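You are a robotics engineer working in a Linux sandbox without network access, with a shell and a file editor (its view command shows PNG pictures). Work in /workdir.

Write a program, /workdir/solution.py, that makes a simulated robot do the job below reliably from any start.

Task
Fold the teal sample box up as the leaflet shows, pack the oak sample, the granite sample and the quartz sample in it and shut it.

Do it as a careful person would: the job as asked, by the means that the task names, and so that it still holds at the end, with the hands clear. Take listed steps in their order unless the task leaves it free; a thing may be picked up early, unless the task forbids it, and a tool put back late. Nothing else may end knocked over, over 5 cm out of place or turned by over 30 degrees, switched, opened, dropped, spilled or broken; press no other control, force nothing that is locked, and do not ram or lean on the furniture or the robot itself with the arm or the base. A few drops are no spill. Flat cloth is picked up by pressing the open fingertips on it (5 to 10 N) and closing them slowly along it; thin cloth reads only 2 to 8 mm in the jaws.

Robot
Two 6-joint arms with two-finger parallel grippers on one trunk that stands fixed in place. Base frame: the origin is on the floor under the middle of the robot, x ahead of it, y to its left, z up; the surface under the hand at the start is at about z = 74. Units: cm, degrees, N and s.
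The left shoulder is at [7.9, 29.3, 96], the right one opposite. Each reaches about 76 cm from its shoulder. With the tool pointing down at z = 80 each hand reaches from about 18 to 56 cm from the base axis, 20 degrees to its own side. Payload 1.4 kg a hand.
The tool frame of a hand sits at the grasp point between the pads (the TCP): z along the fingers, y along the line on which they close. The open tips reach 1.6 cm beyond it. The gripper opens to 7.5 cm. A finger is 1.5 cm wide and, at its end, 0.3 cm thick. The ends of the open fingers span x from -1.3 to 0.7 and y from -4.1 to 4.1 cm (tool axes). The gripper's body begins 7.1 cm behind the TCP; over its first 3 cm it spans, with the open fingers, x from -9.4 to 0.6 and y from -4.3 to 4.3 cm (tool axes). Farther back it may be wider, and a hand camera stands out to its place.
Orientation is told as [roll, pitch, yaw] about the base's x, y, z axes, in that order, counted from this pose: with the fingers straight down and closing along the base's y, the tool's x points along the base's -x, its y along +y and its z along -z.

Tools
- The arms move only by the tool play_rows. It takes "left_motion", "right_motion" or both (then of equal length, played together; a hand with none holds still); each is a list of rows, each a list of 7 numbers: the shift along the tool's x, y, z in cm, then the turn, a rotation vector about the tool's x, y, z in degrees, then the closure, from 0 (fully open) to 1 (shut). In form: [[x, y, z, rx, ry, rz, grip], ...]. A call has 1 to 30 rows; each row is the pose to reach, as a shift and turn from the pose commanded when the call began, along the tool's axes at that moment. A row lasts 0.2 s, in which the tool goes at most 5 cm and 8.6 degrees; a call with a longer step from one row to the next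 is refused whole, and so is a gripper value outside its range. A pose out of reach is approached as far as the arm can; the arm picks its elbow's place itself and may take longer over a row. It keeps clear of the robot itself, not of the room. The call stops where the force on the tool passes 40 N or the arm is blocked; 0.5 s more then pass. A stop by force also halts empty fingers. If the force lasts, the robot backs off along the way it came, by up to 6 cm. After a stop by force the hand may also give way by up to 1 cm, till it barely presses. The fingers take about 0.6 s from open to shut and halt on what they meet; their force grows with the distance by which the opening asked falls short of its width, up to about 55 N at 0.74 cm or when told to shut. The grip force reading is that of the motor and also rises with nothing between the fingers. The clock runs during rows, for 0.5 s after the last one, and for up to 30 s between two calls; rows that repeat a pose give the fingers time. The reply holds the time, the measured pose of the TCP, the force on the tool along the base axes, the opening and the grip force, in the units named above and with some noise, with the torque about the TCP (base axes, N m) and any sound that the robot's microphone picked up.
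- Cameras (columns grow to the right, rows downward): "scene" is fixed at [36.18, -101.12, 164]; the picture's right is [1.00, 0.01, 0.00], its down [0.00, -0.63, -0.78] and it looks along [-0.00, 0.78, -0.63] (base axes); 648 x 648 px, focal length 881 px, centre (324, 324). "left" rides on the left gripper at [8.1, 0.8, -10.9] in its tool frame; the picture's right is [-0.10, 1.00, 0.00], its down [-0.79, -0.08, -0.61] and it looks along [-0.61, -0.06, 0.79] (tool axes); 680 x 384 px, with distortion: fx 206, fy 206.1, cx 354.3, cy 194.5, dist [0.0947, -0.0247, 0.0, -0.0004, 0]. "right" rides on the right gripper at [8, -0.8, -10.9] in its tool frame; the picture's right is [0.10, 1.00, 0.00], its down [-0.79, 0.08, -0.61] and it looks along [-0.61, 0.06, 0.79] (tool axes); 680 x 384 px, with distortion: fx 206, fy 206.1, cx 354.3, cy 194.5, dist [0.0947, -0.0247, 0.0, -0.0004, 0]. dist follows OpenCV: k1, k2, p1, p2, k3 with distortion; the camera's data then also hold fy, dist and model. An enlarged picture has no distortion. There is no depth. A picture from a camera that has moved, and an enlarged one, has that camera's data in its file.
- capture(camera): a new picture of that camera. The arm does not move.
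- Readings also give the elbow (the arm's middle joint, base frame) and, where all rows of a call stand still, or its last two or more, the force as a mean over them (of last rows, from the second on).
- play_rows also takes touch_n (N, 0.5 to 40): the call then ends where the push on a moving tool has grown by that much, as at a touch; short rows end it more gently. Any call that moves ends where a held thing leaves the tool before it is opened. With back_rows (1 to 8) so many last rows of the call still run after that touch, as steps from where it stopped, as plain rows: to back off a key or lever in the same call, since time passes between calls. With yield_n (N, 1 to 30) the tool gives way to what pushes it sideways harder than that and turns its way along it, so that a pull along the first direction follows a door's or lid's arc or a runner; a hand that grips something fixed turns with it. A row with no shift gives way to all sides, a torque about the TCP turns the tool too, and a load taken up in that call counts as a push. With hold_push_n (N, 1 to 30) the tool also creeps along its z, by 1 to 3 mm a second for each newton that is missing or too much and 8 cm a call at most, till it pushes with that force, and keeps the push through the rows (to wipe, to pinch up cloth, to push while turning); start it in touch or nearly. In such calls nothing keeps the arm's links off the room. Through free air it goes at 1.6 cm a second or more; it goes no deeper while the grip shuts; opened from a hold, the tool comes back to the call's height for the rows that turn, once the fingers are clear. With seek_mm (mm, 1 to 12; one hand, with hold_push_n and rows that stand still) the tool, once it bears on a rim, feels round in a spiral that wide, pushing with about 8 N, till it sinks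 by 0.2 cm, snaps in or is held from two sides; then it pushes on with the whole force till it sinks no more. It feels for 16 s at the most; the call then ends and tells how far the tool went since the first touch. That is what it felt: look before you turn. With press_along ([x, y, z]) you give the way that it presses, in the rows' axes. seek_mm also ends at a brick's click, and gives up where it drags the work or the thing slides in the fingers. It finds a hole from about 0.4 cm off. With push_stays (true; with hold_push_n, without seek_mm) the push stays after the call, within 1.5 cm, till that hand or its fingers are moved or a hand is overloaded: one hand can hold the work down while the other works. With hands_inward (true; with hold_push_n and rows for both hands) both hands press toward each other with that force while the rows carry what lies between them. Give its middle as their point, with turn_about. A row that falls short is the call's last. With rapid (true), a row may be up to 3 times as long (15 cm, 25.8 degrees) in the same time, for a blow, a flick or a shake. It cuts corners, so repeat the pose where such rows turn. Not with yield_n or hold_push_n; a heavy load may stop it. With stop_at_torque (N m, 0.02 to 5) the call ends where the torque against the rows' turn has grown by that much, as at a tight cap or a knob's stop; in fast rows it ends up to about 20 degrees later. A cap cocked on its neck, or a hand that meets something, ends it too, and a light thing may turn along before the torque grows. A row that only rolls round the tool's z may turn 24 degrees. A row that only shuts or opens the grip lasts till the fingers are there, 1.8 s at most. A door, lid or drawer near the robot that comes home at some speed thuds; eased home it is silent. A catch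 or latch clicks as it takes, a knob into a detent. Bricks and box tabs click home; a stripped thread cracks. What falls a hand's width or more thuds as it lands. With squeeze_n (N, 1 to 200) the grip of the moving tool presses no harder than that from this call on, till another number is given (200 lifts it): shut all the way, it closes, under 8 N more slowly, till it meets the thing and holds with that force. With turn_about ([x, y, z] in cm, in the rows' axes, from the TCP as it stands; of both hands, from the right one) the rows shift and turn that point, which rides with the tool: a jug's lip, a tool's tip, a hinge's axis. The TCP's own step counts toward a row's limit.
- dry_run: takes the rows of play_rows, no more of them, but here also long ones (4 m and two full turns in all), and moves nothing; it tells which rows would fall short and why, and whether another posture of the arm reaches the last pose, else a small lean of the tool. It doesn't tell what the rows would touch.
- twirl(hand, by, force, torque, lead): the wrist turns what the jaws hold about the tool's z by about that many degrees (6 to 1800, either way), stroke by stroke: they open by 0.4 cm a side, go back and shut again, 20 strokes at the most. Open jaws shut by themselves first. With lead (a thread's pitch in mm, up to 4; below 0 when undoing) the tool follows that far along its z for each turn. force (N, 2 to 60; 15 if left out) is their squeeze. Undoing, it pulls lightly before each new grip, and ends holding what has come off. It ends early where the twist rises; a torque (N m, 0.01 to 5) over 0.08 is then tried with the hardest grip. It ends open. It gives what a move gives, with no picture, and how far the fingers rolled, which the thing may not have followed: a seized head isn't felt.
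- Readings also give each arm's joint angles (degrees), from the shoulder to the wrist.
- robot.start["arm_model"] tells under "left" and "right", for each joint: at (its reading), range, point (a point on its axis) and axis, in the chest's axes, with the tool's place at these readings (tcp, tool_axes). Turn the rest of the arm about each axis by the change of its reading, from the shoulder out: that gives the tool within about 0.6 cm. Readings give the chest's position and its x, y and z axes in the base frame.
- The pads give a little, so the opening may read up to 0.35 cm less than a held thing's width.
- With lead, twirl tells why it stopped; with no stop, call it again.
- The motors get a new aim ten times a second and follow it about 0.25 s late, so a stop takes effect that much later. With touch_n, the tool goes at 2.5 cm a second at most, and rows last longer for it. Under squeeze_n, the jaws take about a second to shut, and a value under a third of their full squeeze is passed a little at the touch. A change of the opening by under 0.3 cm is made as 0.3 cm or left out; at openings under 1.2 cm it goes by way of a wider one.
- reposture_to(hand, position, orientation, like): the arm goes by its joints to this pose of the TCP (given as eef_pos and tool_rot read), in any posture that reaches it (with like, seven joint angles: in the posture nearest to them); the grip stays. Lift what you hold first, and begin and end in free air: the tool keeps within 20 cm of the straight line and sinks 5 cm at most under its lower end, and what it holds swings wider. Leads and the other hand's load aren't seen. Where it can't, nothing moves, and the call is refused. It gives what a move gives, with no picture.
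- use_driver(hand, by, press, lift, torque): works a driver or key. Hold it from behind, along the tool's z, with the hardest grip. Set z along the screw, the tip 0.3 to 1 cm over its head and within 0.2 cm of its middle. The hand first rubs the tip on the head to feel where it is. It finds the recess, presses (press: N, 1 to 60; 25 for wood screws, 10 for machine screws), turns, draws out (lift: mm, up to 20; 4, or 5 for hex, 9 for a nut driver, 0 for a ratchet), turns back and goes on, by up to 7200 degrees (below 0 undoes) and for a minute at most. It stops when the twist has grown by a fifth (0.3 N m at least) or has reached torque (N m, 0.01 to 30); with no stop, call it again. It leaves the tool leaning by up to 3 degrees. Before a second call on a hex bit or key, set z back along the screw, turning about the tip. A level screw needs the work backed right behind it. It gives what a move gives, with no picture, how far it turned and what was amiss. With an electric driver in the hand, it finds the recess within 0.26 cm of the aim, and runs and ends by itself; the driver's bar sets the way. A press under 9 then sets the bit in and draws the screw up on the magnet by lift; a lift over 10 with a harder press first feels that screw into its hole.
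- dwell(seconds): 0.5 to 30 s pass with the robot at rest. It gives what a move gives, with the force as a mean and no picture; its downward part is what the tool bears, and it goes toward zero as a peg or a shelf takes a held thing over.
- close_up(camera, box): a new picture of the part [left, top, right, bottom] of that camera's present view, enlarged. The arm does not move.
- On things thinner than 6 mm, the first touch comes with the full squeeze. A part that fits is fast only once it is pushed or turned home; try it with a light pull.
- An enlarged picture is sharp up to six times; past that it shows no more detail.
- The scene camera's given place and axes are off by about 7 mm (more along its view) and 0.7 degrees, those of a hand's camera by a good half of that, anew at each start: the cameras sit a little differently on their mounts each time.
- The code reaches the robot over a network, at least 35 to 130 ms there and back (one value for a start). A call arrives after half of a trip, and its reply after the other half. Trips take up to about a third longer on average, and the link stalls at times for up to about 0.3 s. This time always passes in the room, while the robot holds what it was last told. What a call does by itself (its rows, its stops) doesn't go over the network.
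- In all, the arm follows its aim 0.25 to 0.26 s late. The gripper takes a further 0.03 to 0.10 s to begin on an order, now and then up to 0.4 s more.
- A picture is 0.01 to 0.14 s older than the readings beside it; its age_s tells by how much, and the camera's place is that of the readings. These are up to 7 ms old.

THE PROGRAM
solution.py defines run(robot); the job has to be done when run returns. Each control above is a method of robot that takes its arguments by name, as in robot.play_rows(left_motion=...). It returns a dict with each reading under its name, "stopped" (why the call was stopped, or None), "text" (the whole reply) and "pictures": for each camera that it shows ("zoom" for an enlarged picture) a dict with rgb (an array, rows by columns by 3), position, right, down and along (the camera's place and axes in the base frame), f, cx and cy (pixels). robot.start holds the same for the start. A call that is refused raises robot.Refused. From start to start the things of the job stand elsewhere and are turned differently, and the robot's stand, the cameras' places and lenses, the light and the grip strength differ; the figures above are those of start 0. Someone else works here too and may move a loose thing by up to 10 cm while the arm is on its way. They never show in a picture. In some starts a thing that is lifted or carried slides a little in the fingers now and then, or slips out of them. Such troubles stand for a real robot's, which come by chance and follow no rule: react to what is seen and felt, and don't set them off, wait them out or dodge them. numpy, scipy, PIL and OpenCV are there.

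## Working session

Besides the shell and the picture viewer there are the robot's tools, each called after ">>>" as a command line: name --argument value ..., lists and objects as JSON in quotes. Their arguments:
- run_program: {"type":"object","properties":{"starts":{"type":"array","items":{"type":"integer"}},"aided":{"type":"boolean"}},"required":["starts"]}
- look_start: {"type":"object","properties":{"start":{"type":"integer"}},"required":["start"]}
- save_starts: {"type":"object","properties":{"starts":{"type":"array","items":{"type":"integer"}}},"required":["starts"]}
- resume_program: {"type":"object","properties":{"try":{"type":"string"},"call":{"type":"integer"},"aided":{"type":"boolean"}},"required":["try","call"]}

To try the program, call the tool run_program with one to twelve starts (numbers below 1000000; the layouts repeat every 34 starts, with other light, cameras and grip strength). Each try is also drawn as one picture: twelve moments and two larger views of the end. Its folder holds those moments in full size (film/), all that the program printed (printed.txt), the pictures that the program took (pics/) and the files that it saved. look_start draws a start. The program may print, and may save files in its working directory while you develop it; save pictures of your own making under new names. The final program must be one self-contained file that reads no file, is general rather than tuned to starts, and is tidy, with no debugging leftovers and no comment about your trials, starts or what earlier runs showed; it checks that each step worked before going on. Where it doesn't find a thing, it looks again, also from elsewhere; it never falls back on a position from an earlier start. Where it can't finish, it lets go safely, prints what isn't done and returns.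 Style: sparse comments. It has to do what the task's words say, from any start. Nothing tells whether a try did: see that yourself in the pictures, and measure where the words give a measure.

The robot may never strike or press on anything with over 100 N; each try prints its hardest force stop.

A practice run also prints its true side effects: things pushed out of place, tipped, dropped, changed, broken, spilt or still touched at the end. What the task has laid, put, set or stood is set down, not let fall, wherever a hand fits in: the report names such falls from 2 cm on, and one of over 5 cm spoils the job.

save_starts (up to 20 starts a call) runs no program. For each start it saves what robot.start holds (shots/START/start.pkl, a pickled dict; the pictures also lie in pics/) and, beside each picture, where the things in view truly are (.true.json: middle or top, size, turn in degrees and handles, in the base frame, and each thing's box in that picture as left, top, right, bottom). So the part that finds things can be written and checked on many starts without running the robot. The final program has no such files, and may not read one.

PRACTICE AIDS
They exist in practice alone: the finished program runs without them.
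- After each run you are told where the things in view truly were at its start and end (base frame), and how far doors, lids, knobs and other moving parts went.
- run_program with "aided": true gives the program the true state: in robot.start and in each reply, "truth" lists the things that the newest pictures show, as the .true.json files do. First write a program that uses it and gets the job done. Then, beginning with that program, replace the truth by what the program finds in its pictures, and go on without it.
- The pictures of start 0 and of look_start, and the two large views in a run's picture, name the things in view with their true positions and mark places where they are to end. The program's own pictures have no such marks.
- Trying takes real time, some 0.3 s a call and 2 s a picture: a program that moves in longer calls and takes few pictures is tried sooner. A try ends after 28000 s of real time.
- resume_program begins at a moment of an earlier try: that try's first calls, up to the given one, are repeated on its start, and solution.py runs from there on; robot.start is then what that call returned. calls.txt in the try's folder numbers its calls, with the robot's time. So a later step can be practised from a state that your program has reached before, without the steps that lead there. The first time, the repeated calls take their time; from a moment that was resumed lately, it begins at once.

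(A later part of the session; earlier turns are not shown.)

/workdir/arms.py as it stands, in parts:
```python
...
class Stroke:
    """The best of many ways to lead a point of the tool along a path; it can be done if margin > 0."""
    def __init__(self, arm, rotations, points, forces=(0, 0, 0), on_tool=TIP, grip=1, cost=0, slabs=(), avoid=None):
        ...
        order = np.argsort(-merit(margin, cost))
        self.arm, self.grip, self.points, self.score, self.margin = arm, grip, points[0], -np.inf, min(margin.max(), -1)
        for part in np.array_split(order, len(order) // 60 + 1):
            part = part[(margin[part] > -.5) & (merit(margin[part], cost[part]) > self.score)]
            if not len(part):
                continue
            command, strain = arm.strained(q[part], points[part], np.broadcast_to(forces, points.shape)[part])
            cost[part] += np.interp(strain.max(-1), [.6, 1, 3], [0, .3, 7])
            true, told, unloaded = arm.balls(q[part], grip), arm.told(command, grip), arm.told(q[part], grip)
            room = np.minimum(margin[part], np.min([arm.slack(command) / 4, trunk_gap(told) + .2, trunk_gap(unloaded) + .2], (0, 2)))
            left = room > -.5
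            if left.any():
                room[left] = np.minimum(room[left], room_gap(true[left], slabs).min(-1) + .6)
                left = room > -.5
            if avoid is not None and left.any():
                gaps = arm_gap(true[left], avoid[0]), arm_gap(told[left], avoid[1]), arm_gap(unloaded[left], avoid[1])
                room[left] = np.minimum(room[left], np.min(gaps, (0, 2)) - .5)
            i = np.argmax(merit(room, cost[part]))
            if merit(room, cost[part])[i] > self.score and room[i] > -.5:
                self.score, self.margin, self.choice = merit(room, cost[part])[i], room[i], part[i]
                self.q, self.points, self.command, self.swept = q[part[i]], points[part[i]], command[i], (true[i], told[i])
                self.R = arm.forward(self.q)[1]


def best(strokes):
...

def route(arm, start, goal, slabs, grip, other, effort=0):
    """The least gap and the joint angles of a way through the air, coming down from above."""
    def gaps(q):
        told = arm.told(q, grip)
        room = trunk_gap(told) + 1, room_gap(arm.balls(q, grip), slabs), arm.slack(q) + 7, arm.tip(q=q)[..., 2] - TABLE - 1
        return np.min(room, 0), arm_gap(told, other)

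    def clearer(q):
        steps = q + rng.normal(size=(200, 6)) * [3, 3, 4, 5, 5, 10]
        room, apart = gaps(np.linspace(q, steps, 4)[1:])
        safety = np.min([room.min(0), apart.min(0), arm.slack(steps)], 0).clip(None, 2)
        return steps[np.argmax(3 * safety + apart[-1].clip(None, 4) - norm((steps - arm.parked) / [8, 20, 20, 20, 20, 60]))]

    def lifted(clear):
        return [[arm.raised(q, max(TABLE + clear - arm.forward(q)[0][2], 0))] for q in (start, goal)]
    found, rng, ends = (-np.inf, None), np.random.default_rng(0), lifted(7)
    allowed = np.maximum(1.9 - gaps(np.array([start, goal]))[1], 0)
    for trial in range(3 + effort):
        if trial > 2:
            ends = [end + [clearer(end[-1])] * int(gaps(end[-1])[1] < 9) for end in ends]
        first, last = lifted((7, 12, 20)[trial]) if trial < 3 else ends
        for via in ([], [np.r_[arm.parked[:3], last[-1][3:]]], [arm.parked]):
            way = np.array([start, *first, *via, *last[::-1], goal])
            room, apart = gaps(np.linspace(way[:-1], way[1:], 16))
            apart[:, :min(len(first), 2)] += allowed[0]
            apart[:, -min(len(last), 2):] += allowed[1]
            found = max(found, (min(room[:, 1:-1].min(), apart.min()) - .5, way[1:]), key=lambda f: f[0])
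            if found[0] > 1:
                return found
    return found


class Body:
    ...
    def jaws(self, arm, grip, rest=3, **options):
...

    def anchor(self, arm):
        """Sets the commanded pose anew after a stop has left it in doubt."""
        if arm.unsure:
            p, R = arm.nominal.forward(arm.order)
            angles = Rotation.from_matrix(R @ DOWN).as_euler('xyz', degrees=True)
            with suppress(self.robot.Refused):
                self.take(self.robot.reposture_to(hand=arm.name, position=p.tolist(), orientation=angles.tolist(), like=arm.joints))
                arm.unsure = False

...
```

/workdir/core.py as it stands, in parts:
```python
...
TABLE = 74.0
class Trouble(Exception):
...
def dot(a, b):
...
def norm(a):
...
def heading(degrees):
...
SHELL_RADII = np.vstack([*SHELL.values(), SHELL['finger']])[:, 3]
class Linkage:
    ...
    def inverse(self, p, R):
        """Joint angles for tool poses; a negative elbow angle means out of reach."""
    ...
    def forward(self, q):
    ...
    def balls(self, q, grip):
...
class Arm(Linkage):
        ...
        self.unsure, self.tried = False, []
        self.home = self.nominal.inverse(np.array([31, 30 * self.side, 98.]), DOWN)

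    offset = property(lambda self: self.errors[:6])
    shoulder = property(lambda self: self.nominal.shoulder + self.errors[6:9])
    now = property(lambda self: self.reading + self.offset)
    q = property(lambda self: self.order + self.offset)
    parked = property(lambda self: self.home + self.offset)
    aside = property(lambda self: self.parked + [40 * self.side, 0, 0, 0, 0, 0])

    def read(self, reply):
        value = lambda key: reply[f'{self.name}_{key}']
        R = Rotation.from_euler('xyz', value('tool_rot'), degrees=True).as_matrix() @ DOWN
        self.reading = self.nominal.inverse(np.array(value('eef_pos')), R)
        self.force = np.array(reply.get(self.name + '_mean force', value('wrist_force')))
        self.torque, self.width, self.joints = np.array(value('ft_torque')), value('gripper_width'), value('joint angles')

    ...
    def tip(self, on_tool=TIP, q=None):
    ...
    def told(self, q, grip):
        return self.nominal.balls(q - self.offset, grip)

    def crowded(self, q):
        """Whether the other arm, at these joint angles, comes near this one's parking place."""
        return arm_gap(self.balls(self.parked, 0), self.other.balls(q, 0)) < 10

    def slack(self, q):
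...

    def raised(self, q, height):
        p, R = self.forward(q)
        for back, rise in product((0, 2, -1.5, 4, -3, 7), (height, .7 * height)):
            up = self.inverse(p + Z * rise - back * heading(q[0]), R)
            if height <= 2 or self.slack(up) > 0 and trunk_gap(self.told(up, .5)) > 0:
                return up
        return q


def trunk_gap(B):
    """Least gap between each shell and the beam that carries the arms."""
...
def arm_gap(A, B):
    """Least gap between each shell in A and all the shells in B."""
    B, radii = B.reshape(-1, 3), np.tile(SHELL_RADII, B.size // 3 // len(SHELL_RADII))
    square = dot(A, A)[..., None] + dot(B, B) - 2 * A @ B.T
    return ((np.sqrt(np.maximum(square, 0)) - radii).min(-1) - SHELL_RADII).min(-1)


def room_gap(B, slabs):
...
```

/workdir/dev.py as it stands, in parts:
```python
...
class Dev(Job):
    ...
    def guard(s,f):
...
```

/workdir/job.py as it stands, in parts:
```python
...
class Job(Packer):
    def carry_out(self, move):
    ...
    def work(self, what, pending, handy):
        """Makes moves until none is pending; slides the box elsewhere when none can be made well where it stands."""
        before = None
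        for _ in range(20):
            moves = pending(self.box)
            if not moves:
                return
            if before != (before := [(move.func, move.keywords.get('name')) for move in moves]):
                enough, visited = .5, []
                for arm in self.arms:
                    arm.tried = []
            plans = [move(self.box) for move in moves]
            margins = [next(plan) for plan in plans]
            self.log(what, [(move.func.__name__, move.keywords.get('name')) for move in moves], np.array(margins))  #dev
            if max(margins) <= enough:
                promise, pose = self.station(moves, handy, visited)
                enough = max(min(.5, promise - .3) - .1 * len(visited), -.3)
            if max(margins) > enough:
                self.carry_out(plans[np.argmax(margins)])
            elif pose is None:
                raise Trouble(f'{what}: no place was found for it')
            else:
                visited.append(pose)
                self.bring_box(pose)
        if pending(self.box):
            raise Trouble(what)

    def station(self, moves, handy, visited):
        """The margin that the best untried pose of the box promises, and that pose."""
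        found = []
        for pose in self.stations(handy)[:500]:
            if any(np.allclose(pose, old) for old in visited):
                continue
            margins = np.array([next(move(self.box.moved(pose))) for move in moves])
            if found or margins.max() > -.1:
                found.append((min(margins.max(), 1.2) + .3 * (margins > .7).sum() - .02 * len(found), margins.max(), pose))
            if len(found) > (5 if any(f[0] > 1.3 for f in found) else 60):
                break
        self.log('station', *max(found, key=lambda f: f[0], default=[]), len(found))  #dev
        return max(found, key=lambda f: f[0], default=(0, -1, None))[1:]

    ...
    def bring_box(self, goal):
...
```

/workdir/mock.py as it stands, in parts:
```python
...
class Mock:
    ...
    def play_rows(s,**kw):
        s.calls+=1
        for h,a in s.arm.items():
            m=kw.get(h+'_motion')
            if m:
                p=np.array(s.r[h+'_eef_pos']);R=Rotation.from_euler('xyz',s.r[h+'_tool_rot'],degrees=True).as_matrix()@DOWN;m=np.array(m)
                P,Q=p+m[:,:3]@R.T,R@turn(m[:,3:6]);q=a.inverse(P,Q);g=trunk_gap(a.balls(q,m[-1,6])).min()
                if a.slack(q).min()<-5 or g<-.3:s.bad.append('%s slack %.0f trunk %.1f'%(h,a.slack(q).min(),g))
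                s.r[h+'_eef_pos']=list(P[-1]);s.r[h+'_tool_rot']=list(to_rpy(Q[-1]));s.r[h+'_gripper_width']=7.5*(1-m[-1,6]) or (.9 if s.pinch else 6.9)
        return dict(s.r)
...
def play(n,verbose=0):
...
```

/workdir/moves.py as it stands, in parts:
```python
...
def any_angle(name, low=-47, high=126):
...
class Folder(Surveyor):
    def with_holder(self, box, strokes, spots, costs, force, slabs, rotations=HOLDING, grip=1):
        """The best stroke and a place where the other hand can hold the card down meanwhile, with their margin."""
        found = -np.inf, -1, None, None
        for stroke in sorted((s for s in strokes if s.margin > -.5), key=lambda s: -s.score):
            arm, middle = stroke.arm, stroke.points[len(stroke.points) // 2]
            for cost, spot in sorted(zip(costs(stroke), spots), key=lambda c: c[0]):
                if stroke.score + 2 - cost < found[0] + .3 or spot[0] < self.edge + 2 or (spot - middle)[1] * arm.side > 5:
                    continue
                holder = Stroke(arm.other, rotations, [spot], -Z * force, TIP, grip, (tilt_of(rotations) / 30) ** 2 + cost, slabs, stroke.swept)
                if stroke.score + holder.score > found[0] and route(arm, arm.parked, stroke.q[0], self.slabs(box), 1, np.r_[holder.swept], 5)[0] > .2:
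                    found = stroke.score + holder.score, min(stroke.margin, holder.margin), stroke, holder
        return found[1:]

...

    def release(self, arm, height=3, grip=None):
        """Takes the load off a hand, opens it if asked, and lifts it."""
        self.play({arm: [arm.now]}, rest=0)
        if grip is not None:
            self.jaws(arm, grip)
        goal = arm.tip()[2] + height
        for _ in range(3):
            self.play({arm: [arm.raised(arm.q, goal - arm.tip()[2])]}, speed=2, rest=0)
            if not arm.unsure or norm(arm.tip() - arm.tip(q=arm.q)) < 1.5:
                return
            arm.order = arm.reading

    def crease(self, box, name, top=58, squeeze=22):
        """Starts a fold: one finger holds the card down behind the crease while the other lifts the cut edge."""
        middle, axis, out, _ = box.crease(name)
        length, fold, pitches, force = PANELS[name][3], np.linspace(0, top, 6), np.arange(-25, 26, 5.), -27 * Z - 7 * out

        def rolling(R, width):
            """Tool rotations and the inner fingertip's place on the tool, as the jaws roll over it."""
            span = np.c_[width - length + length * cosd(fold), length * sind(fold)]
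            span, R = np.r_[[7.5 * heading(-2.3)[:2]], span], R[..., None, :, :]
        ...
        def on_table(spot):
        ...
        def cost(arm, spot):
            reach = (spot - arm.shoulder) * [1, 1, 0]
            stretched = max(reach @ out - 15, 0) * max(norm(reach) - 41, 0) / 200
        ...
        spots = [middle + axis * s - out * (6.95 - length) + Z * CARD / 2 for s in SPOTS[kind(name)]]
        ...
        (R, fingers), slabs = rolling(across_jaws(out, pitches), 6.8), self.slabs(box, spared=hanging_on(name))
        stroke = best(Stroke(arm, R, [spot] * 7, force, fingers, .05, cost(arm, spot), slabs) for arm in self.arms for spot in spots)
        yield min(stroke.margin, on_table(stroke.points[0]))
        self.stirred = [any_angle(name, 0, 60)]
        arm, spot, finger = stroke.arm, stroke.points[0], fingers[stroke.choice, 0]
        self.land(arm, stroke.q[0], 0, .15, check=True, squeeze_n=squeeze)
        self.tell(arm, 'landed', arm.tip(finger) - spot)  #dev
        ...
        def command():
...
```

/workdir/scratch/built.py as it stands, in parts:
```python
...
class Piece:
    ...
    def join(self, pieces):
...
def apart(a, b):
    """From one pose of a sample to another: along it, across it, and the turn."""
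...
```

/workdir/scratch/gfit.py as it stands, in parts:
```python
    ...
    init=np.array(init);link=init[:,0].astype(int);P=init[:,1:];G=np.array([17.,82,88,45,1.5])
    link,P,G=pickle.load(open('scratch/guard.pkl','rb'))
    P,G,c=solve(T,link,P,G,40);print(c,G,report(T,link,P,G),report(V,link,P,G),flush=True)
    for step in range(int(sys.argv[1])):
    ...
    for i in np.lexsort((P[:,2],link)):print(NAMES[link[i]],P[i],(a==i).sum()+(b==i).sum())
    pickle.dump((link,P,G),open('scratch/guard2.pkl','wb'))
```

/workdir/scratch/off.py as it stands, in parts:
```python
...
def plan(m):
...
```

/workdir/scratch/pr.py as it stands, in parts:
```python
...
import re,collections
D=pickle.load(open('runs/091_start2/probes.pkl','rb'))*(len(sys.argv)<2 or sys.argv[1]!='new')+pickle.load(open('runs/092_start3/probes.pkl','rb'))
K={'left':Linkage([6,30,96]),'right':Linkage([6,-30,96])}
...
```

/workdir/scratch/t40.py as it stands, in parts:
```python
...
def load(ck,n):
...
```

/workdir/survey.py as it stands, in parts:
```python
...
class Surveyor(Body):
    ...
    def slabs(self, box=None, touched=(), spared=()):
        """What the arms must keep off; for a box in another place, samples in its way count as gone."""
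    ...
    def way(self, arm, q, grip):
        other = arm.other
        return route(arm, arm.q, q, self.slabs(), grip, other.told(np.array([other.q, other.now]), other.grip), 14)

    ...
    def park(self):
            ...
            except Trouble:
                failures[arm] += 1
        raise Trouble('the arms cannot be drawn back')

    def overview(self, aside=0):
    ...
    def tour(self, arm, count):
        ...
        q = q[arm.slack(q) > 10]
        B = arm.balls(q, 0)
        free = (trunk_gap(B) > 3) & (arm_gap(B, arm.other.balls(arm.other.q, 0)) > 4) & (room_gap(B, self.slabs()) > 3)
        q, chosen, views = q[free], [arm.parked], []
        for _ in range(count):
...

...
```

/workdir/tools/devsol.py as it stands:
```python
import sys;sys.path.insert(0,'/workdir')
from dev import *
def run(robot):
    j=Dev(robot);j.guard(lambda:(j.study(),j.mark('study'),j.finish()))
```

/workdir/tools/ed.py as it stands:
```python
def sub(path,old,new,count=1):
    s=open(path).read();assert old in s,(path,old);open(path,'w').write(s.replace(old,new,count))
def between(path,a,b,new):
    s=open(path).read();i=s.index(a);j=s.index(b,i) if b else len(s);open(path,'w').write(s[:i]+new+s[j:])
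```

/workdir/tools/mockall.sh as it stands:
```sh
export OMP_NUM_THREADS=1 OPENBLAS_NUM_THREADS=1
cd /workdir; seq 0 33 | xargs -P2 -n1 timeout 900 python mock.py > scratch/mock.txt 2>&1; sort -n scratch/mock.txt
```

```bash
cd /workdir; cp tools/devsol.py solution.py; python - <<'E'
s=open('scratch/pr.py').read()
a,b=s.index("D=pickle"),s.index("K={")
s=s[:a]+"D=[(k,h,q,G,d,t,qo,G) for run,G in(('091_start2',0),('092_start3',0),('093_start4',1)) for k,h,q,g,d,t,qo,go in pickle.load(open(f'runs/{run}/probes.pkl','rb'))]\n"+s[b:]
open('scratch/pr.py','w').write(s)
s=open('scratch/gfit.py').read()
s=s.replace("    link,P,G=pickle.load(open('scratch/guard.pkl','rb'))\n","""    link,P,G=pickle.load(open('scratch/guard2.pkl','rb'));keep=~np.isin(link,(4,6))
    add=np.array([(4,-9.5,y,z,.4) for y,z in((-1.2,-10.4),(2,-8.4),(-4,-7.7),(4,-7.7))]+[(4,.3,y,-8,.5) for y in(-4,4)]+[(6,x,y,z,.4) for x,y,z in((-9.3,2.4,-6.6),(-8.6,2.4,-4.8),(-5.2,2.4,-6.5),(.4,2.4,-5.8),(.5,1.6,-3.5),(-2.5,.8,-.6),(.6,.3,1.4),(-9.4,.9,-5.2),(-5.5,1.5,-2.6),(.6,.9,-1))])
    link=np.r_[link[keep],add[:,0].astype(int)];P=np.r_[P[keep],add[:,1:]]
""").replace("'scratch/guard2.pkl','wb'","'scratch/guard.pkl','wb'").replace('c2<c-6','c2<c-9').replace('c2<c+4','c2<c+7').replace('<.12\n','<.08\n')
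open('scratch/gfit.py','w').write(s)
E
export OMP_NUM_THREADS=2; timeout 570 python scratch/gfit.py 20 | paste -sd'|' | sed 's/|\([0-9 ]\)/\n\1/g; s/  */ /g'
```

```text
1129.160053255864 [15.5 79.5 85.2 43.2 0.7] body [-0.68 -0.39 -0.26 -0.08 0.09 0.3 0.77 2.65] arm [-1.12 -0.6 -0.36 -0.14 0.14 0.45 0.75 1.65] body [-0.42 -0.4 -0.28 -0.11 0.1 0.39 0.51 0.88] arm [-0.81 -0.62 -0.39 -0.17 0.17 0.42 0.76 0.88]
4 50 1043 [15.5 79.5 85.2 43.2 0.7] body [-0.75 -0.38 -0.24 -0.08 0.09 0.28 0.63 2.62] arm [-1.12 -0.57 -0.35 -0.14 0.14 0.42 0.74 1.73] 
 test body [-0.41 -0.39 -0.3 -0.12 0.1 0.29 0.53 0.89] arm [-0.88 -0.58 -0.37 -0.17 0.18 0.48 0.78 1.2 ]
9 50 1038 [15.5 79.5 85.2 43.2 0.7] body [-0.77 -0.38 -0.24 -0.08 0.09 0.28 0.63 2.62] arm [-1.12 -0.56 -0.35 -0.14 0.14 0.42 0.73 1.72] 
 test body [-0.41 -0.39 -0.29 -0.12 0.09 0.29 0.56 0.89] arm [-0.88 -0.57 -0.37 -0.17 0.17 0.48 0.77 1.2 ]
14 51 1024 [15.5 79.5 85.2 43.2 0.7] body [-0.78 -0.38 -0.24 -0.08 0.09 0.26 0.62 2.62] arm [-1.12 -0.57 -0.35 -0.14 0.14 0.41 0.74 1.81] 
 test body [-0.41 -0.39 -0.3 -0.13 0.09 0.29 0.56 0.92] arm [-0.89 -0.57 -0.38 -0.17 0.17 0.47 0.78 1.22]
19 51 1024 [15.5 79.5 85.2 43.2 0.7] body [-0.78 -0.38 -0.24 -0.08 0.09 0.27 0.62 2.62] arm [-1.12 -0.56 -0.35 -0.14 0.14 0.41 0.74 1.81] 
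 test body [-0.41 -0.39 -0.3 -0.13 0.09 0.29 0.56 0.92] arm [-0.89 -0.57 -0.38 -0.17 0.17 0.48 0.78 1.22]|upper [0. 0. 8. 5.5] 0|upper [ 0.2 0. 15.5 3.4] 5|upper [ 0.3 -0.2 23.5 5.1] 18|upper [ 2.2 6.4 31.3 1.9] 16|fore [-4.3 -3.6 3.8 5. ] 33|fore [-2.2 0.1 13. 3.3] 28|fore [-0.1 -0. 19.1 3.1] 38|fore [-1.3 -0. 21.5 4.1] 52|l4 [ 0. -0. 0.4 5. ] 971|l5 [-7.8 2.2 -3.7 0.3] 69|l5 [-7.9 -0.2 -2.8 1.7] 411|l5 [-9. -2.3 -1.6 0.5] 240|l5 [-8.7 2. -1.4 1. ] 333|l5 [-0.1 -0. -1.2 3.2] 704|l5 [-4.9 0. -0.7 2.9] 102|l5 [-7.2 -1.4 -0.6 1.8] 94|l5 [-6.5 0. -0. 3.1] 267|l5 [-8.8 -2.5 0.2 0.7] 345|l5 [-8.7 2.3 0.6 0.9] 442|l5 [ 0.1 -0. 1.4 3.1] 322|l5 [-8.5 -1.5 1.8 1.1] 305|l5 [-8.7 1.4 2.1 0.9] 198|l5 [-8.4 -0.1 2.3 1.2] 174|tool [ -9.4 -1.1 -10.7 0.3] 155|tool [-8.3 4.2 -8.7 0.4] 100|tool [ 0.2 -3.3 -7.9 0.6] 57|tool [-8.4 -4.3 -7.7 0.5] 217|tool [-9.5 1.6 -7.6 0.5] 91|tool [-8.8 3.9 -7.2 0.5] 170|tool [-0.1 3.6 -7. 0.8] 155|tool [ 0. -3.7 -6.4 0.3] 89|cam [ 8.4 2.1 -13.4 0.3] 113|cam [ 8.8 -0.3 -13.3 0.4] 232|cam [ 6.3 0. -12.5 0.4] 51|cam [ 3.5 0.5 -12.3 0.8] 51|cam [ 9.8 1.9 -12.3 0.5] 337|cam [ 10.1 0.1 -12.2 0.3] 450|cam [ 9.1 0.1 -10.9 0.5] 313|cam [ 8.8 2. -10.9 0.4] 168|finger [-9.2 2.3 -6.7 0.4] 539|finger [-5.3 2.6 -6.6 0.5] 205|finger [-0.8 2.6 -6.2 0.3] 144|finger [ 0.7 2.4 -5.8 0.4] 475|finger [-9.2 -0. -5.2 0.5] 107|finger [-9.1 2.4 -5.1 0.3] 349|finger [-5.8 2.1 -4. 0.4] 133|finger [ 0.6 1.6 -3.7 0.5] 319|finger [-2.9 1.2 -1.4 0.4] 125|finger [ 0.8 0.9 -1.2 0.3] 280|finger [0.7 0.2 1.5 0.4] 428|finger [-1.4 -0. 1.6 0.3] 92
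```

```bash
cd /workdir; python scratch/gput.py; python scratch/pr.py | tail -4; python - <<'E'
import sys;sys.path.insert(0,'tools')
from ed import *
sub('core.py','return self.nominal.balls(q - self.offset, grip)','return self.nominal.shell(q - self.offset, grip)')
sub('core.py','arm_gap(self.balls(self.parked, 0), self.other.balls(q, 0)) < 10','arm_gap(self.shell(self.parked, 0), self.other.shell(q, 0)) < 10')
sub('core.py','''        p, R = self.forward(q)
        for back, rise in product((0, 2, -1.5, 4, -3, 7), (height, .7 * height)):
            up = self.inverse(p + Z * rise - back * heading(q[0]), R)
            if height <= 2 or self.slack(up) > 0 and trunk_gap(self.told(up, .5)) > 0:
                return up
        return q
''','''        """The same tool rotation higher up, shifted a little if the reach or the beam asks for it."""
        (p, R), back = self.forward(q), -heading(q[0])
        if height <= 2:
            return self.inverse(p + Z * height, R)
        for shift, rise in product((0, 2 * back, 1.5 * X, 4 * back, 3 * X, 7 * back, 5 * X), (height, .7 * height)):
            up = self.inverse(p + Z * rise + shift, R)
            gaps = trunk_gap(self.told(np.linspace(q, up, 5), .5))
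            if self.slack(up) > 0 and gaps.min() > min(gaps[0] - .05, .6):
                return up
        return q
''')
sub('core.py','''    B, radii = B.reshape(-1, 3), np.tile(SHELL_RADII, B.size // 3 // len(SHELL_RADII))
    square = dot(A, A)[..., None] + dot(B, B) - 2 * A @ B.T
    return ((np.sqrt(np.maximum(square, 0)) - radii).min(-1) - SHELL_RADII).min(-1)
''','''    A, B = np.float32(A), np.float32(B).reshape(-1, len(SHELL_RADII), 3)
    square = np.inf
    for shell in B:
        square = np.minimum(square, dot(shell, shell) - 2 * (A.reshape(-1, 3) @ shell.T).reshape(*A.shape[:-1], -1))
    return (np.sqrt(np.abs(square + dot(A, A)[..., None])) - np.float32(SHELL_RADII + SHELL_RADII[:, None])).min((-1, -2))
''')
sub('arms.py','''            true, told, unloaded = arm.balls(q[part], grip), arm.told(command, grip), arm.told(q[part], grip)
            room = np.minimum(margin[part], np.min([arm.slack(command) / 4, trunk_gap(told) + .2, trunk_gap(unloaded) + .2], (0, 2)))
            left = room > -.5
            if left.any():
                room[left] = np.minimum(room[left], room_gap(true[left], slabs).min(-1) + .6)
                left = room > -.5
            if avoid is not None and left.any():
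                gaps = arm_gap(true[left], avoid[0]), arm_gap(told[left], avoid[1]), arm_gap(unloaded[left], avoid[1])
                room[left] = np.minimum(room[left], np.min(gaps, (0, 2)) - .5)
            i = np.argmax(merit(room, cost[part]))
            if merit(room, cost[part])[i] > self.score and room[i] > -.5:
                self.score, self.margin, self.choice = merit(room, cost[part])[i], room[i], part[i]
                self.q, self.points, self.command, self.swept = q[part[i]], points[part[i]], command[i], (true[i], told[i])
                self.R = arm.forward(self.q)[1]
''','''            told = arm.told(np.stack([q[part], command], 2), grip)
            room = np.min([margin[part], arm.slack(command).min(-1) / 4, trunk_gap(told).min((1, 2)) - .5], 0)
            checks = [lambda left: room_gap(arm.balls(q[part[left]], grip), slabs).min(-1) + .6]
            if avoid is not None:
                checks += [lambda left: arm_gap(arm.shell(q[part[left]], grip), avoid[0]).min(-1) - .3,
                           lambda left: arm_gap(told[left], avoid[1]).min((1, 2)) - .7]
            for check in checks:
                left = (room > -.5) & (merit(room, cost[part]) > self.score)
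                if left.any():
                    room[left] = np.minimum(room[left], check(left))
            i = np.argmax(np.where(room > -.5, merit(room, cost[part]), -np.inf))
            if merit(room, cost[part])[i] > self.score and room[i] > -.5:
                self.score, self.margin, self.choice = merit(room, cost[part])[i], room[i], part[i]
                self.q, self.points, self.command = q[part[i]], points[part[i]], command[i]
                self.R, self.swept = arm.forward(self.q)[1], (arm.shell(self.q, grip), told[i])
''')
sub('arms.py','''        room = trunk_gap(told) + 1, room_gap(arm.balls(q, grip), slabs), arm.slack(q) + 7, arm.tip(q=q)[..., 2] - TABLE - 1
        return np.min(room, 0), arm_gap(told, other)
''','''        room = room_gap(arm.balls(q, grip), slabs), arm.slack(q) + 7, arm.tip(q=q)[..., 2] - TABLE - 1
        return np.min(room, 0), np.minimum(arm_gap(told, other), trunk_gap(told) + .3)
''')
sub('arms.py','''    allowed = np.maximum(1.9 - gaps(np.array([start, goal]))[1], 0)
''','''    tight = gaps(np.array([start, goal]))[1]
''')
sub('arms.py','''            apart[:, :min(len(first), 2)] += allowed[0]
            apart[:, -min(len(last), 2):] += allowed[1]
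''','''            for near, gap in zip((apart[:, :min(len(first), 2)], apart[:, -min(len(last), 2):]), tight):
                near[:] = (near - min(gap - .3, 0)) * 1.9 / np.clip(gap, .3, 1.9)
''')
sub('survey.py','''        B = arm.balls(q, 0)
        free = (trunk_gap(B) > 3) & (arm_gap(B, arm.other.balls(arm.other.q, 0)) > 4) & (room_gap(B, self.slabs()) > 3)
''','''        B = arm.shell(q, 0)
        free = (trunk_gap(B) > 3) & (arm_gap(B, arm.other.shell(arm.other.q, 0)) > 4) & (room_gap(arm.balls(q, 0), self.slabs()) > 3)
''')
sub('moves.py','1, np.r_[holder.swept], 5)','1, holder.swept[1], 5)')
old=between('moves.py','    def release(','    def crease(') if 0 else None
s=open('moves.py').read();a,b=s.index('    def release('),s.index('    def crease(');open('moves.py','w').write(s[:a]+s[b:])
sub('arms.py','''    def anchor(self, arm):''','''    def release(self, arm, height=3, grip=None):
        """Takes the load off a hand, opens it if asked, and lifts it; outward first, if the beam is in the way."""
        self.play({arm: [arm.now]}, rest=0)
        if grip is not None:
            self.jaws(arm, grip)
        goal = arm.tip()[2] + height
        for _ in range(5):
            p, R = arm.forward(arm.q)
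            way = [arm.inverse(p + 1.5 * X, R)] if "robot's body" in self.reply['text'] else []
            lifted = self.play({arm: way + [arm.raised([arm.q, *way][-1], goal - arm.tip()[2])]}, speed=2, rest=0)
            if not arm.unsure or lifted and norm(arm.tip() - arm.tip(q=arm.q)) < 1.5:
                return
            arm.order = arm.reading

    def anchor(self, arm):''')
sub('survey.py','''                failures[arm] += 1
''','''                failures[arm] += 1
                self.release(arm, 2)
''')
sub('job.py','''        before = None
        for _ in range(20):''','''        before = None
        for _ in range(24):''')
sub('job.py','enough, visited = .5, []','enough, visited, failed, tries = .5, [], [], 0')
sub('job.py','''            if max(margins) <= enough:
                promise, pose = self.station(moves, handy, visited)
                enough = max(min(.5, promise - .3) - .1 * len(visited), -.3)
            if max(margins) > enough:
                self.carry_out(plans[np.argmax(margins)])
            elif pose is None:
                raise Trouble(f'{what}: no place was found for it')
            else:
                visited.append(pose)
                self.bring_box(pose)
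''','''            plan, stay = plans[np.argmax(margins)], max(margins) > enough
            if stay and tries > 1 + len(failed):
                failed, tries = failed + [self.box.pose], 0
                promise, pose = self.station(moves, handy, visited, failed)
                stay = promise < min(.5, max(margins) - .2)
            elif not stay:
                promise, pose = self.station(moves, handy, visited, [])
                enough = max(min(.5, promise - .3) - .1 * len(visited), -.3)
                stay = max(margins) > enough
            if stay:
                tries += plan.__name__ != 'drag'
                self.carry_out(plan)
            elif pose is None:
                raise Trouble(f'{what}: no place was found for it')
            else:
                visited, tries = visited + [pose], 0
                self.bring_box(pose)
''')
sub('job.py','''"""Makes moves until none is pending; slides the box elsewhere when none can be made well where it stands."""''','''"""Makes moves until none is pending; slides the box elsewhere when they are too tight, or keep failing, where it stands."""''')
sub('job.py','def station(self, moves, handy, visited):','def station(self, moves, handy, visited, failed):')
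sub('job.py','if any(np.allclose(pose, old) for old in visited):','if any(np.allclose(pose, old) for old in visited) or any(norm((pose - old) / [2.5, 4, 10]) < 1 for old in failed):')
sub('mock.py','trunk_gap(a.balls(q,m[-1,6]))','trunk_gap(a.shell(q,m[-1,6]))')
E
cat mock.py
```

```text
body 0 2284 [-0.8 -0.4 -0.2 -0.1  0.   0.1  0.3  0.6  2.6]
body 1 414 [-0.6 -0.5 -0.2  0.1  0.5  1.1  2.5  4.2  5.1]
arm 0 3280 [-1.1 -0.6 -0.3 -0.1  0.   0.2  0.4  0.8  1.7]
arm 1 75 [-2.7 -2.1 -0.4 -0.1  0.1  0.4  0.9  1.3  1.8]
"""dev: kinematic mock of the whole job.  python mock.py layouts..."""
from rig import *
from job import *
import sys
class Mock:
    def __init__(s,n):
        s.start=pickle.load(open(f'/workdir/shots/{n}/start.pkl','rb'));s.r=dict(s.start);s.r['text']='';s.r['stopped']=None;s.calls=0;s.arm={h:Arm(h,s.start) for h in('left','right')};s.bad=[];s.pinch=False
    def play_rows(s,**kw):
        s.calls+=1
        for h,a in s.arm.items():
            m=kw.get(h+'_motion')
            if m:
                p=np.array(s.r[h+'_eef_pos']);R=Rotation.from_euler('xyz',s.r[h+'_tool_rot'],degrees=True).as_matrix()@DOWN;m=np.array(m)
                P,Q=p+m[:,:3]@R.T,R@turn(m[:,3:6]);q=a.inverse(P,Q);g=trunk_gap(a.shell(q,m[-1,6])).min()
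                if a.slack(q).min()<-5 or g<-.3:s.bad.append('%s slack %.0f trunk %.1f'%(h,a.slack(q).min(),g))
                s.r[h+'_eef_pos']=list(P[-1]);s.r[h+'_tool_rot']=list(to_rpy(Q[-1]));s.r[h+'_gripper_width']=7.5*(1-m[-1,6]) or (.9 if s.pinch else 6.9)
        return dict(s.r)
    def __getattr__(s,n):return lambda **k:dict(s.r)
class MockJob(Job):
    verbose=0;slow=0
    def log(s,*a):
        if s.verbose:print('  %4.0f'%(time.time()-s.t),*a)
        if a[0].startswith(('route','trouble')):s.story.append(a[0]+' '+' '.join(map(str,a[1:])))
    def tell(s,*a):pass
    def peek(s,*a):pass
    def mark(s,*a):pass
    def confirm(s,arm):pass
    def bear(s,*a):pass
    def push_over(s,st,n,a):s.must({st.arm:st.command[1:]})
    def check_place(s,a,n):pass
    def check_grip(s,a):pass
    def glance(s,a,n,g):return g
    def find_samples(s,n):pass
    def take_hold(s,arm,above,q,grip,squeeze=0):s.go(arm,above,grip);s.must({arm:[q]},1)
    def survey(s):s.park();s.stirred=[]
    def carry_out(s,move):
        L=move.gi_frame.f_locals;op=move.__name__;name=L.get('name');top=L.get('top');
        s.robot.pinch=op=='roll';super().carry_out(move);b=s.box
        if op=='crease':b.angle[name]=21
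        if op in('sweep','tuck_ear'):
            b.angle[name]=.635*(top-16)+2
            if kind(name)=='side':b.angle.update({e:-35 for e in hanging_on(name)[1:]})
        if op=='square':b.angle[name]=91
        if op=='tuck_ear' and 'front' in name:b.angle[PANELS[name][0]]=91
        if op=='roll':s.clicked=s.pressed=True;b.angle.update({'front wall':90,'wall top':90,'inner wall':90})
        if op=='latch':s.clicked=s.pressed=True;b.angle.update({'wall top':90,'inner wall':90})
        if op=='lift_lid':b.angle.update({'back wall':8,'lid':5})
        if op=='shut':b.angle.update({'back wall':90,'lid':90})
        s.box=Box(b.pose,b.angle)
        s.story.append({'slide':'(%.0f,%.0f,%.0f)'%tuple(b.pose),'carry':'carry-%s'%name}.get(op,op[:2]+'-'+''.join(w[0] for w in (name or'').split())))
        s.story+=['!'+x for x in s.robot.bad];s.robot.bad.clear()
def play(n,verbose=0):
    W=pickle.load(open('/workdir/scratch/worlds.pkl','rb'))[n];j=MockJob(Mock(n));j.t=time.time();j.verbose=verbose;j.story=[]
    j.box=Box(W['box']);j.leaflet=W['leaflet'];j.edge=W['edge'];j.loose=dict(W['samples'])
    p=grid(np.arange(24,62,3),np.arange(-57,64,3),(0,90));j.places=p[p[:,1]<max(46,W['samples']['oak'][1]+2)]
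    j.play({a:[a.parked] for a in j.arms})
    try:j.finish();end='ok'
    except Trouble as t:end='FAILED '+str(t)
    print(n,end,'%.0fs'%(time.time()-j.t),' '.join(j.story),flush=True)
if __name__=='__main__':
    for n in sys.argv[1:]:
        if n!='v':play(int(n),'v' in sys.argv)
```

```bash
cd /workdir; python - <<'E'
import sys;sys.path.insert(0,'tools')
from ed import *
sub('mock.py',"""                if a.slack(q).min()<-5 or g<-.3:s.bad.append('%s slack %.0f trunk %.1f'%(h,a.slack(q).min(),g))
""","""                B[h]=a.shell(q,m[-1,6])
                if a.slack(q).min()<-5 or g<.15:s.bad.append('%s slack %.0f trunk %.1f %s'%(h,a.slack(q).min(),g,where()))
""")
sub('mock.py',"""        return dict(s.r)
    def __getattr__""","""            else:a.read(s.r);B[h]=a.shell(a.reading,1-min(a.width%6.9,7.5)/7.5 if a.width<7 else 0)[None]
        l,r=np.broadcast_arrays(B['left'],B['right']);g=min(arm_gap(x,y) for x,y in zip(l,r))
        if g<.2:s.bad.append('arms %.1f %s'%(g,where()))
        return dict(s.r)
    def __getattr__""")
sub('mock.py',"s.calls+=1\n","s.calls+=1;B={}\n")
sub('mock.py',"class Mock:","def where():\n    import inspect;return '<'.join(f.function+':%d'%f.lineno for f in inspect.stack(0)[3:7] if f.function not in('must','play','call'))\nclass Mock:")
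E
export OMP_NUM_THREADS=1 OPENBLAS_NUM_THREADS=1; (for n in 2 31; do echo $n; done | xargs -P2 -n1 timeout 560 python mock.py 2>&1 | cut -c1-900)
```

```text
31 ok 15s cr-ls cr-rs sw-rs sw-ls (38,-3,0) tu-lfe tu-rfe cr-iw ro- tu-rbe tu-lbe cr-lw sw-lw cr-rw sw-rw cr-f sw-f carry-oak carry-granite carry-quartz li- sh-
2 ok 30s cr-rs sw-rs carry-quartz (39,0,22) cr-ls sw-ls tu-rfe (38,0,-8) tu-lfe cr-iw carry-granite (39,-1,10) ro- tu-lbe tu-rbe cr-rw sw-rw (35,-8,-18) cr-lw route gap 0.4  sw-lw cr-f sw-f carry-oak carry-granite carry-quartz li- sh-
```

```bash
cd /workdir; timeout 575 bash tools/mockall.sh > /dev/null; sort -n scratch/mock.txt | sed -E 's/trouble: the finger slid off the [a-z]+ sample//g; s/ (cr|sw|tu)-[a-z]+//g; s/carry-(.)[a-z]+/c\1/g; s/ +/ /g' | cut -c1-330
```

```text
0 ok 90s co cq (40,-3,8) ro- (38,0,10) !arms -0.0 tuck_ear:224<carry_out:11<carry_out:44<work:64 !arms -0.0 release:181<tuck_ear:228<carry_out:11<carry_out:44 !arms -0.0 jaws:163<release:183<tuck_ear:228<carry_out:11 !left slack 7 trunk -0.7 crease:115<carry_out:11<carry_out:44 (35,-8,-10) co cg cq li- sh-
1 ok 53s co (38,0,-8) ro- !arms 0.0 tuck_ear:224<carry_out:11<carry_out:44<work:64 !arms 0.0 release:181<tuck_ear:228<carry_out:11<carry_out:44 !arms 0.0 jaws:163<release:183<tuck_ear:228<carry_out:11 (36,-3,-5) (35,-8,-18) route gap 0.4 co cg cq li- sh-
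2 ok 29s cq (39,0,22) (38,0,-8) cg (39,-1,10) ro- (35,-8,-18) route gap 0.4 co cg cq li- sh-
3 ok 53s cg (38,-3,188) cq (41,0,195) ro- (38,0,178) (35,8,213) co cg cq li- sh-
4 ok 58s co (38,3,0) ro- (36,-3,-5) (35,-8,-18) route gap 0.4 co cg cq li- sh-
5 ok 25s (38,0,-8) ro- !arms 0.0 tuck_ear:224<carry_out:11<carry_out:44<work:64 !arms 0.0 release:181<tuck_ear:228<carry_out:11<carry_out:44 !arms 0.0 jaws:163<release:183<tuck_ear:228<carry_out:11 (36,-3,-5) co cg dr-q cq li- sh-
6 ok 50s cg (38,-3,188) ro- (38,0,178) (35,8,198) route gap 0.3 co cg cq li- sh-
7 ok 51s (39,0,22) (40,0,-15) (39,2,18) ro- (36,-3,-5) (35,-11,-26) co cg cq li- sh-
8 ok 52s co (38,0,-8) ro- !arms 0.0 tuck_ear:224<carry_out:11<carry_out:44<work:64 !arms 0.0 release:181<tuck_ear:228<carry_out:11<carry_out:44 !arms 0.0 jaws:163<release:183<tuck_ear:228<carry_out:11 (36,-3,-5) co cg cq li- sh-
9 ok 46s (39,0,22) (38,0,-8) ro- !arms 0.0 tuck_ear:224<carry_out:11<carry_out:44<work:64 !arms 0.0 release:181<tuck_ear:228<carry_out:11<carry_out:44 !arms 0.0 jaws:163<release:183<tuck_ear:228<carry_out:11 (36,-3,-5) co cg cq li- sh-
10 ok 74s (39,0,158) (40,0,143) cg (38,-3,188) (40,0,195) ro- (38,0,178) (35,5,206) dr-o co cg dr-q cq li- sh-
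11 ok 44s cg (39,0,-202) cq (38,0,-172) ro- (38,0,-182) co cg cq li- sh-
12 ok 31s (39,0,30) (38,0,-8) (38,2,10) ro- !arms -0.0 tuck_ear:224<carry_out:11<carry_out:44<work:64 !arms -0.0 release:181<tuck_ear:228<carry_out:11<carry_out:44 !arms -0.0 jaws:163<release:183<tuck_ear:228<carry_out:11 (35,-8,-18) route gap 0.4 co cg cq li- sh-
13 ok 35s (38,0,0) ro- (38,-3,-5) co cg cq li- sh-
14 ok 45s co (38,0,-8) ro- !arms 0.0 tuck_ear:224<carry_out:11<carry_out:44<work:64 !arms 0.0 release:181<tuck_ear:228<carry_out:11<carry_out:44 !arms 0.0 jaws:163<release:183<tuck_ear:228<carry_out:11 (36,-3,-5) co cg cq li- sh-
15 ok 27s (39,0,22) (38,0,-8) (39,5,10) ro- (35,-8,-18) route gap 0.4 co cg cq li- sh-
16 ok 28s !right slack 4 trunk -0.8 crease:115<carry_out:11<carry_out:44 !right slack 4 trunk -0.8 jaws:163<crease:118<carry_out:11<carry_out:44 (38,-3,0) ro- (38,0,2) (34,-8,-3) co cg cq li- sh-
18 ok 72s cg (39,0,22) (40,0,37) (38,3,0) (41,0,-8) ro- (36,-3,-5) (35,-11,-26) dr-o co cg dr-q dr-q cq li- sh-
19 ok 51s cg cq (39,0,158) (38,0,188) ro- (38,0,178) (35,8,198) route gap 0.3 co cg cq li- sh-
20 ok 32s co (38,3,0) ro- (36,-3,-12) (36,-5,-33) co cg dr-q cq li- sh-
```

```bash
cd /workdir; pkill -f mock.py; pkill xargs; python - <<'E'
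import sys;sys.path.insert(0,'tools')
from ed import *
sub('core.py','''            gaps = trunk_gap(self.told(np.linspace(q, up, 5), .5))
            if self.slack(up) > 0 and gaps.min() > min(gaps[0] - .05, .6):
''','''            told = self.told(np.linspace(q, up, 5), .5)
            gaps = np.array([trunk_gap(told), arm_gap(told, other)])
            if self.slack(up) > 0 and (gaps.min(1) > np.minimum(gaps[:, 0] - .05, .6)).all():
''')
sub('core.py','''            return self.inverse(p + Z * height, R)
''','''            return self.inverse(p + Z * height, R)
        other = self.other.occupied
''')
sub('core.py','if the reach or the beam asks for it','if the reach, the beam or the other arm asks for it')
sub('core.py','''    aside = property(''','''    occupied = property(lambda self: self.told(np.array([self.q, self.now]), self.grip))
    aside = property(''')
sub('survey.py','''        other = arm.other
        return route(arm, arm.q, q, self.slabs(), grip, other.told(np.array([other.q, other.now]), other.grip), 14)''','''        return route(arm, arm.q, q, self.slabs(), grip, arm.other.occupied, 14)''')
E
grep -n "raised(" moves.py packing.py arms.py | cut -c1-170; sed -n 113,118p moves.py | cut -c1-150; export OMP_NUM_THREADS=1 OPENBLAS_NUM_THREADS=1; (timeout 500 python mock.py 17 v > scratch/m17.txt 2>&1 &  timeout 500 python mock.py 5 12 2>&1 | cut -c1-900; wait); cut -c1-200 scratch/m17.txt | tail -50
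```

```text
moves.py:64:        above = arm.raised(q, 1.5)
moves.py:69:        close = arm.raised(q, .5)
moves.py:72:        self.must({arm: [arm.q + arm.raised(q, -sink) - close]}, speed=1)
moves.py:162:        back = [arm.raised(q, .5) for q in stroke.q[angle >= 100][::-1]]
moves.py:163:        self.play({arm: back + [arm.raised(back[-1], 4)]}, speed=2, rest=0)
moves.py:214:            self.take_hold(helper, helper.raised(held, 3.6), held, .5)
moves.py:224:        self.play({arm: [*back, arm.raised(back[-1], 5)]}, speed=2, rest=0)
moves.py:296:            self.settle(arm, arm.raised(wide, -lower), .4)
moves.py:329:        self.land(arm, arm.raised(q, .3), near=.12, check=True)
packing.py:57:            self.must({arm: [arm.raised(pick, 8)]}, speed=2, carrying=True)
packing.py:62:                self.set_down(arm, arm.raised(pick, 8), pick)
packing.py:75:        low = arm.raised(put, 2.4)
packing.py:83:        self.must({arm: [arm.q + arm.raised(put, -1.3) - low]}, speed=1, carrying=True)
packing.py:87:        self.play({arm: [arm.q + arm.raised(put, -.3) - arm.raised(put, -1.3)]}, rest=0)
packing.py:89:        self.must({arm: [arm.raised(put, 2), over]}, speed=2, rest=0)
packing.py:108:        self.go(arm, arm.raised(stroke.q[0], 2), 1)
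arms.py:75:        return [[arm.raised(q, max(TABLE + clear - arm.forward(q)[0][2], 0))] for q in (start, goal)]
arms.py:188:            lifted = self.play({arm: way + [arm.raised([arm.q, *way][-1], goal - arm.tip()[2])]}, speed=2, rest=0)
        self.tell(arm, 'landed', arm.tip(finger) - spot)  #dev
        lever = self.lever.setdefault(name, 1.6 - .7 * out @ heading(arm.q[0]))
        self.must({arm: [arm.loaded(stroke.q[0], spot + out * lever, force * Z)]}, speed=1)
        self.bear(arm, arm.tip(finger) + out * lever, force)
        self.tell(arm, 'bear', arm.tip(finger) - spot, arm.tip(finger * [1, -1, 1]) - spot - out * 7.7, 'cop', (100*arm.torque+np.cross(Z*1.6,arm.forc
        self.jaws(arm, 1, 8, squeeze_n=squeeze)
5 ok 26s cr-ls cr-rs sw-rs sw-ls tu-rfe (38,0,-8) tu-lfe cr-iw ro- tu-lbe (36,-3,-5) tu-rbe cr-lw sw-lw cr-rw sw-rw cr-f sw-f carry-oak carry-granite trouble: the finger slid off the quartz sample dr-q carry-quartz li- sh-
12 ok 29s cr-rs sw-rs (39,0,30) cr-ls sw-ls tu-rfe (38,0,-8) tu-lfe cr-iw (38,2,10) ro- tu-rbe tu-lbe cr-rw sw-rw (35,-8,-18) cr-lw sw-lw cr-f sw-f carry-oak carry-granite carry-quartz li- sh-
     0 raising the sides [('crease', 'left side'), ('crease', 'right side')] [ 1.5 -1. ]
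     1 raising the sides [('sweep', 'left side'), ('crease', 'right side')] [ 1. -1.]
     1 raising the sides [('crease', 'right side')] [-1]
     2 station 1.1103103095618625 1.0303103095618624 [ 33.   9. 158.] 61
     2 bring [ 33.   9. 158.] left side ['oak']
     3 aside oak [48. 45.  0.]
     3 bring [ 33.   9. 158.] left side []
     3 raising the sides [('crease', 'right side')] [1.]
     3 raising the sides [('sweep', 'right side')] [0.1]
    21 station 0.84 1.5491966633333973 [ 39.  18. 158.] 61
    21 bring [ 33.   13.5 158. ] left side []
    21 bring [ 39.  18. 158.] left side []
    22 raising the sides [('sweep', 'right side')] [1.5]
    22 turning the front ears in [('tuck_ear', 'left front ear'), ('tuck_ear', 'right front ear')] [ 1.  -0.3]
    22 turning the front ears in [('tuck_ear', 'right front ear')] [-0.3]
    31 station 0.09136384725570679 0.09136384725570679 [ 36.5   9.  165. ] 61
    31 bring [ 36.5   9.  165. ] right side []
    32 turning the front ears in [('tuck_ear', 'right front ear')] [0.1]
    32 rolling the front wall [('crease', 'inner wall')] [1.]
    32 rolling the front wall [('roll', None)] [1.2]
    35 turning the back ears in [('tuck_ear', 'left back ear'), ('tuck_ear', 'right back ear')] [0.2 0.1]
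    94 station 1.1393424320600465 1.0593424320600464 [ 33.5   3.  170. ] 61
    94 bring [ 33.5   3.  170. ] right side []
    95 turning the back ears in [('tuck_ear', 'left back ear'), ('tuck_ear', 'right back ear')] [ 1.1 -1. ]
    97 turning the back ears in [('tuck_ear', 'right back ear')] [-1]
   118 station 0.7198047471046448 0.7998047471046448 [ 38.    9.  162.5] 61
   118 bring [ 38.    9.  162.5] right side []
   118 turning the back ears in [('tuck_ear', 'right back ear')] [0.8]
   119 raising the wings [('crease', 'left wing'), ('crease', 'right wing')] [0.1 0.1]
   119 station 1.42 1.2050352323580014 [ 32.   11.  175.5] 6
   119 bring [ 32.   11.  175.5] right side []
   119 raising the wings [('crease', 'left wing'), ('crease', 'right wing')] [ 1.2 -1. ]
   120 raising the wings [('sweep', 'left wing'), ('crease', 'right wing')] [ 0.3 -1. ]
   180 station 1.0475503712206073 1.1275503712206074 [ 33.5  11.  168. ] 61
   180 bring [ 33.5  11.  168. ] right side []
   181 raising the wings [('sweep', 'left wing'), ('crease', 'right wing')] [ 1.1 -1. ]
   183 raising the wings [('crease', 'right wing')] [-1]
   183 station 1.42 1.7457915270092679 [ 35.  14. 183.] 6
   183 bring [ 35.  14. 183.] right side []
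   183 raising the wings [('crease', 'right wing')] [1.7]
   189 raising the wings [('sweep', 'right wing')] [0.6]
   190 raising the flap [('crease', 'flap')] [2.]
   190 raising the flap [('sweep', 'flap')] [2.]
   190 packing the samples [('fetch', 'oak')] [2.2]
   190 packing the samples [('fetch', 'granite')] [0.7]
   190 packing the samples [('fetch', 'quartz')] [0.5]
   190 shutting the lid [('lift_lid', None)] [1.4]
   191 shutting the lid [('shut', None)] [1.6]
17 ok 192s cr-ls sw-ls carry-oak (33,9,158) cr-rs (33,14,158) (39,18,158) sw-rs tu-lfe (36,9,165) tu-rfe cr-iw ro- (34,3,170) tu-lbe (38,9,162) tu-rbe (32,11,176) cr-lw (34,11,168) sw-lw (35,14,183) c
```

```bash
cd /workdir; python - <<'E'
import sys;sys.path.insert(0,'tools')
from ed import *
sub('core.py','def raised(self, q, height):','def raised(self, q, height, other=None):')
sub('core.py','        other = self.other.occupied\n','        other = self.other.occupied if other is None else other\n')
sub('arms.py','arm.forward(q)[0][2], 0))] for','arm.forward(q)[0][2], 0), other)] for')
sub('moves.py','''        stroke = best(Stroke(arm, R, [spot] * 7, force, fingers, .05, cost(arm, spot), slabs) for arm in self.arms for spot in spots)
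        yield min(stroke.margin, on_table(stroke.points[0]))
        self.stirred = [any_angle(name, 0, 60)]
        arm, spot, finger = stroke.arm, stroke.points[0], fingers[stroke.choice, 0]
''','''        steps, inward = [0, 0, *range(7)], np.r_[1.5, 1.5, [0] * 7][:, None]
        R, fingers = R[:, steps], fingers[:, steps] + inward * (out @ R[:, steps])
        stroke = best(Stroke(arm, R, spot + inward * out, [force * Z] + [force] * 8, fingers, .05, cost(arm, spot), slabs)
                      for arm in self.arms for spot in spots)
        arm, spot = stroke.arm, stroke.points[-1]
        yield min(stroke.margin, on_table(spot))
        self.stirred, finger = [any_angle(name, 0, 60)], fingers[stroke.choice, 2]
''')
E
(timeout 900 bash tools/mockall.sh > /dev/null 2>&1 &) ; sleep 570; wc -l scratch/mock.txt
```

```text
23 scratch/mock.txt
```

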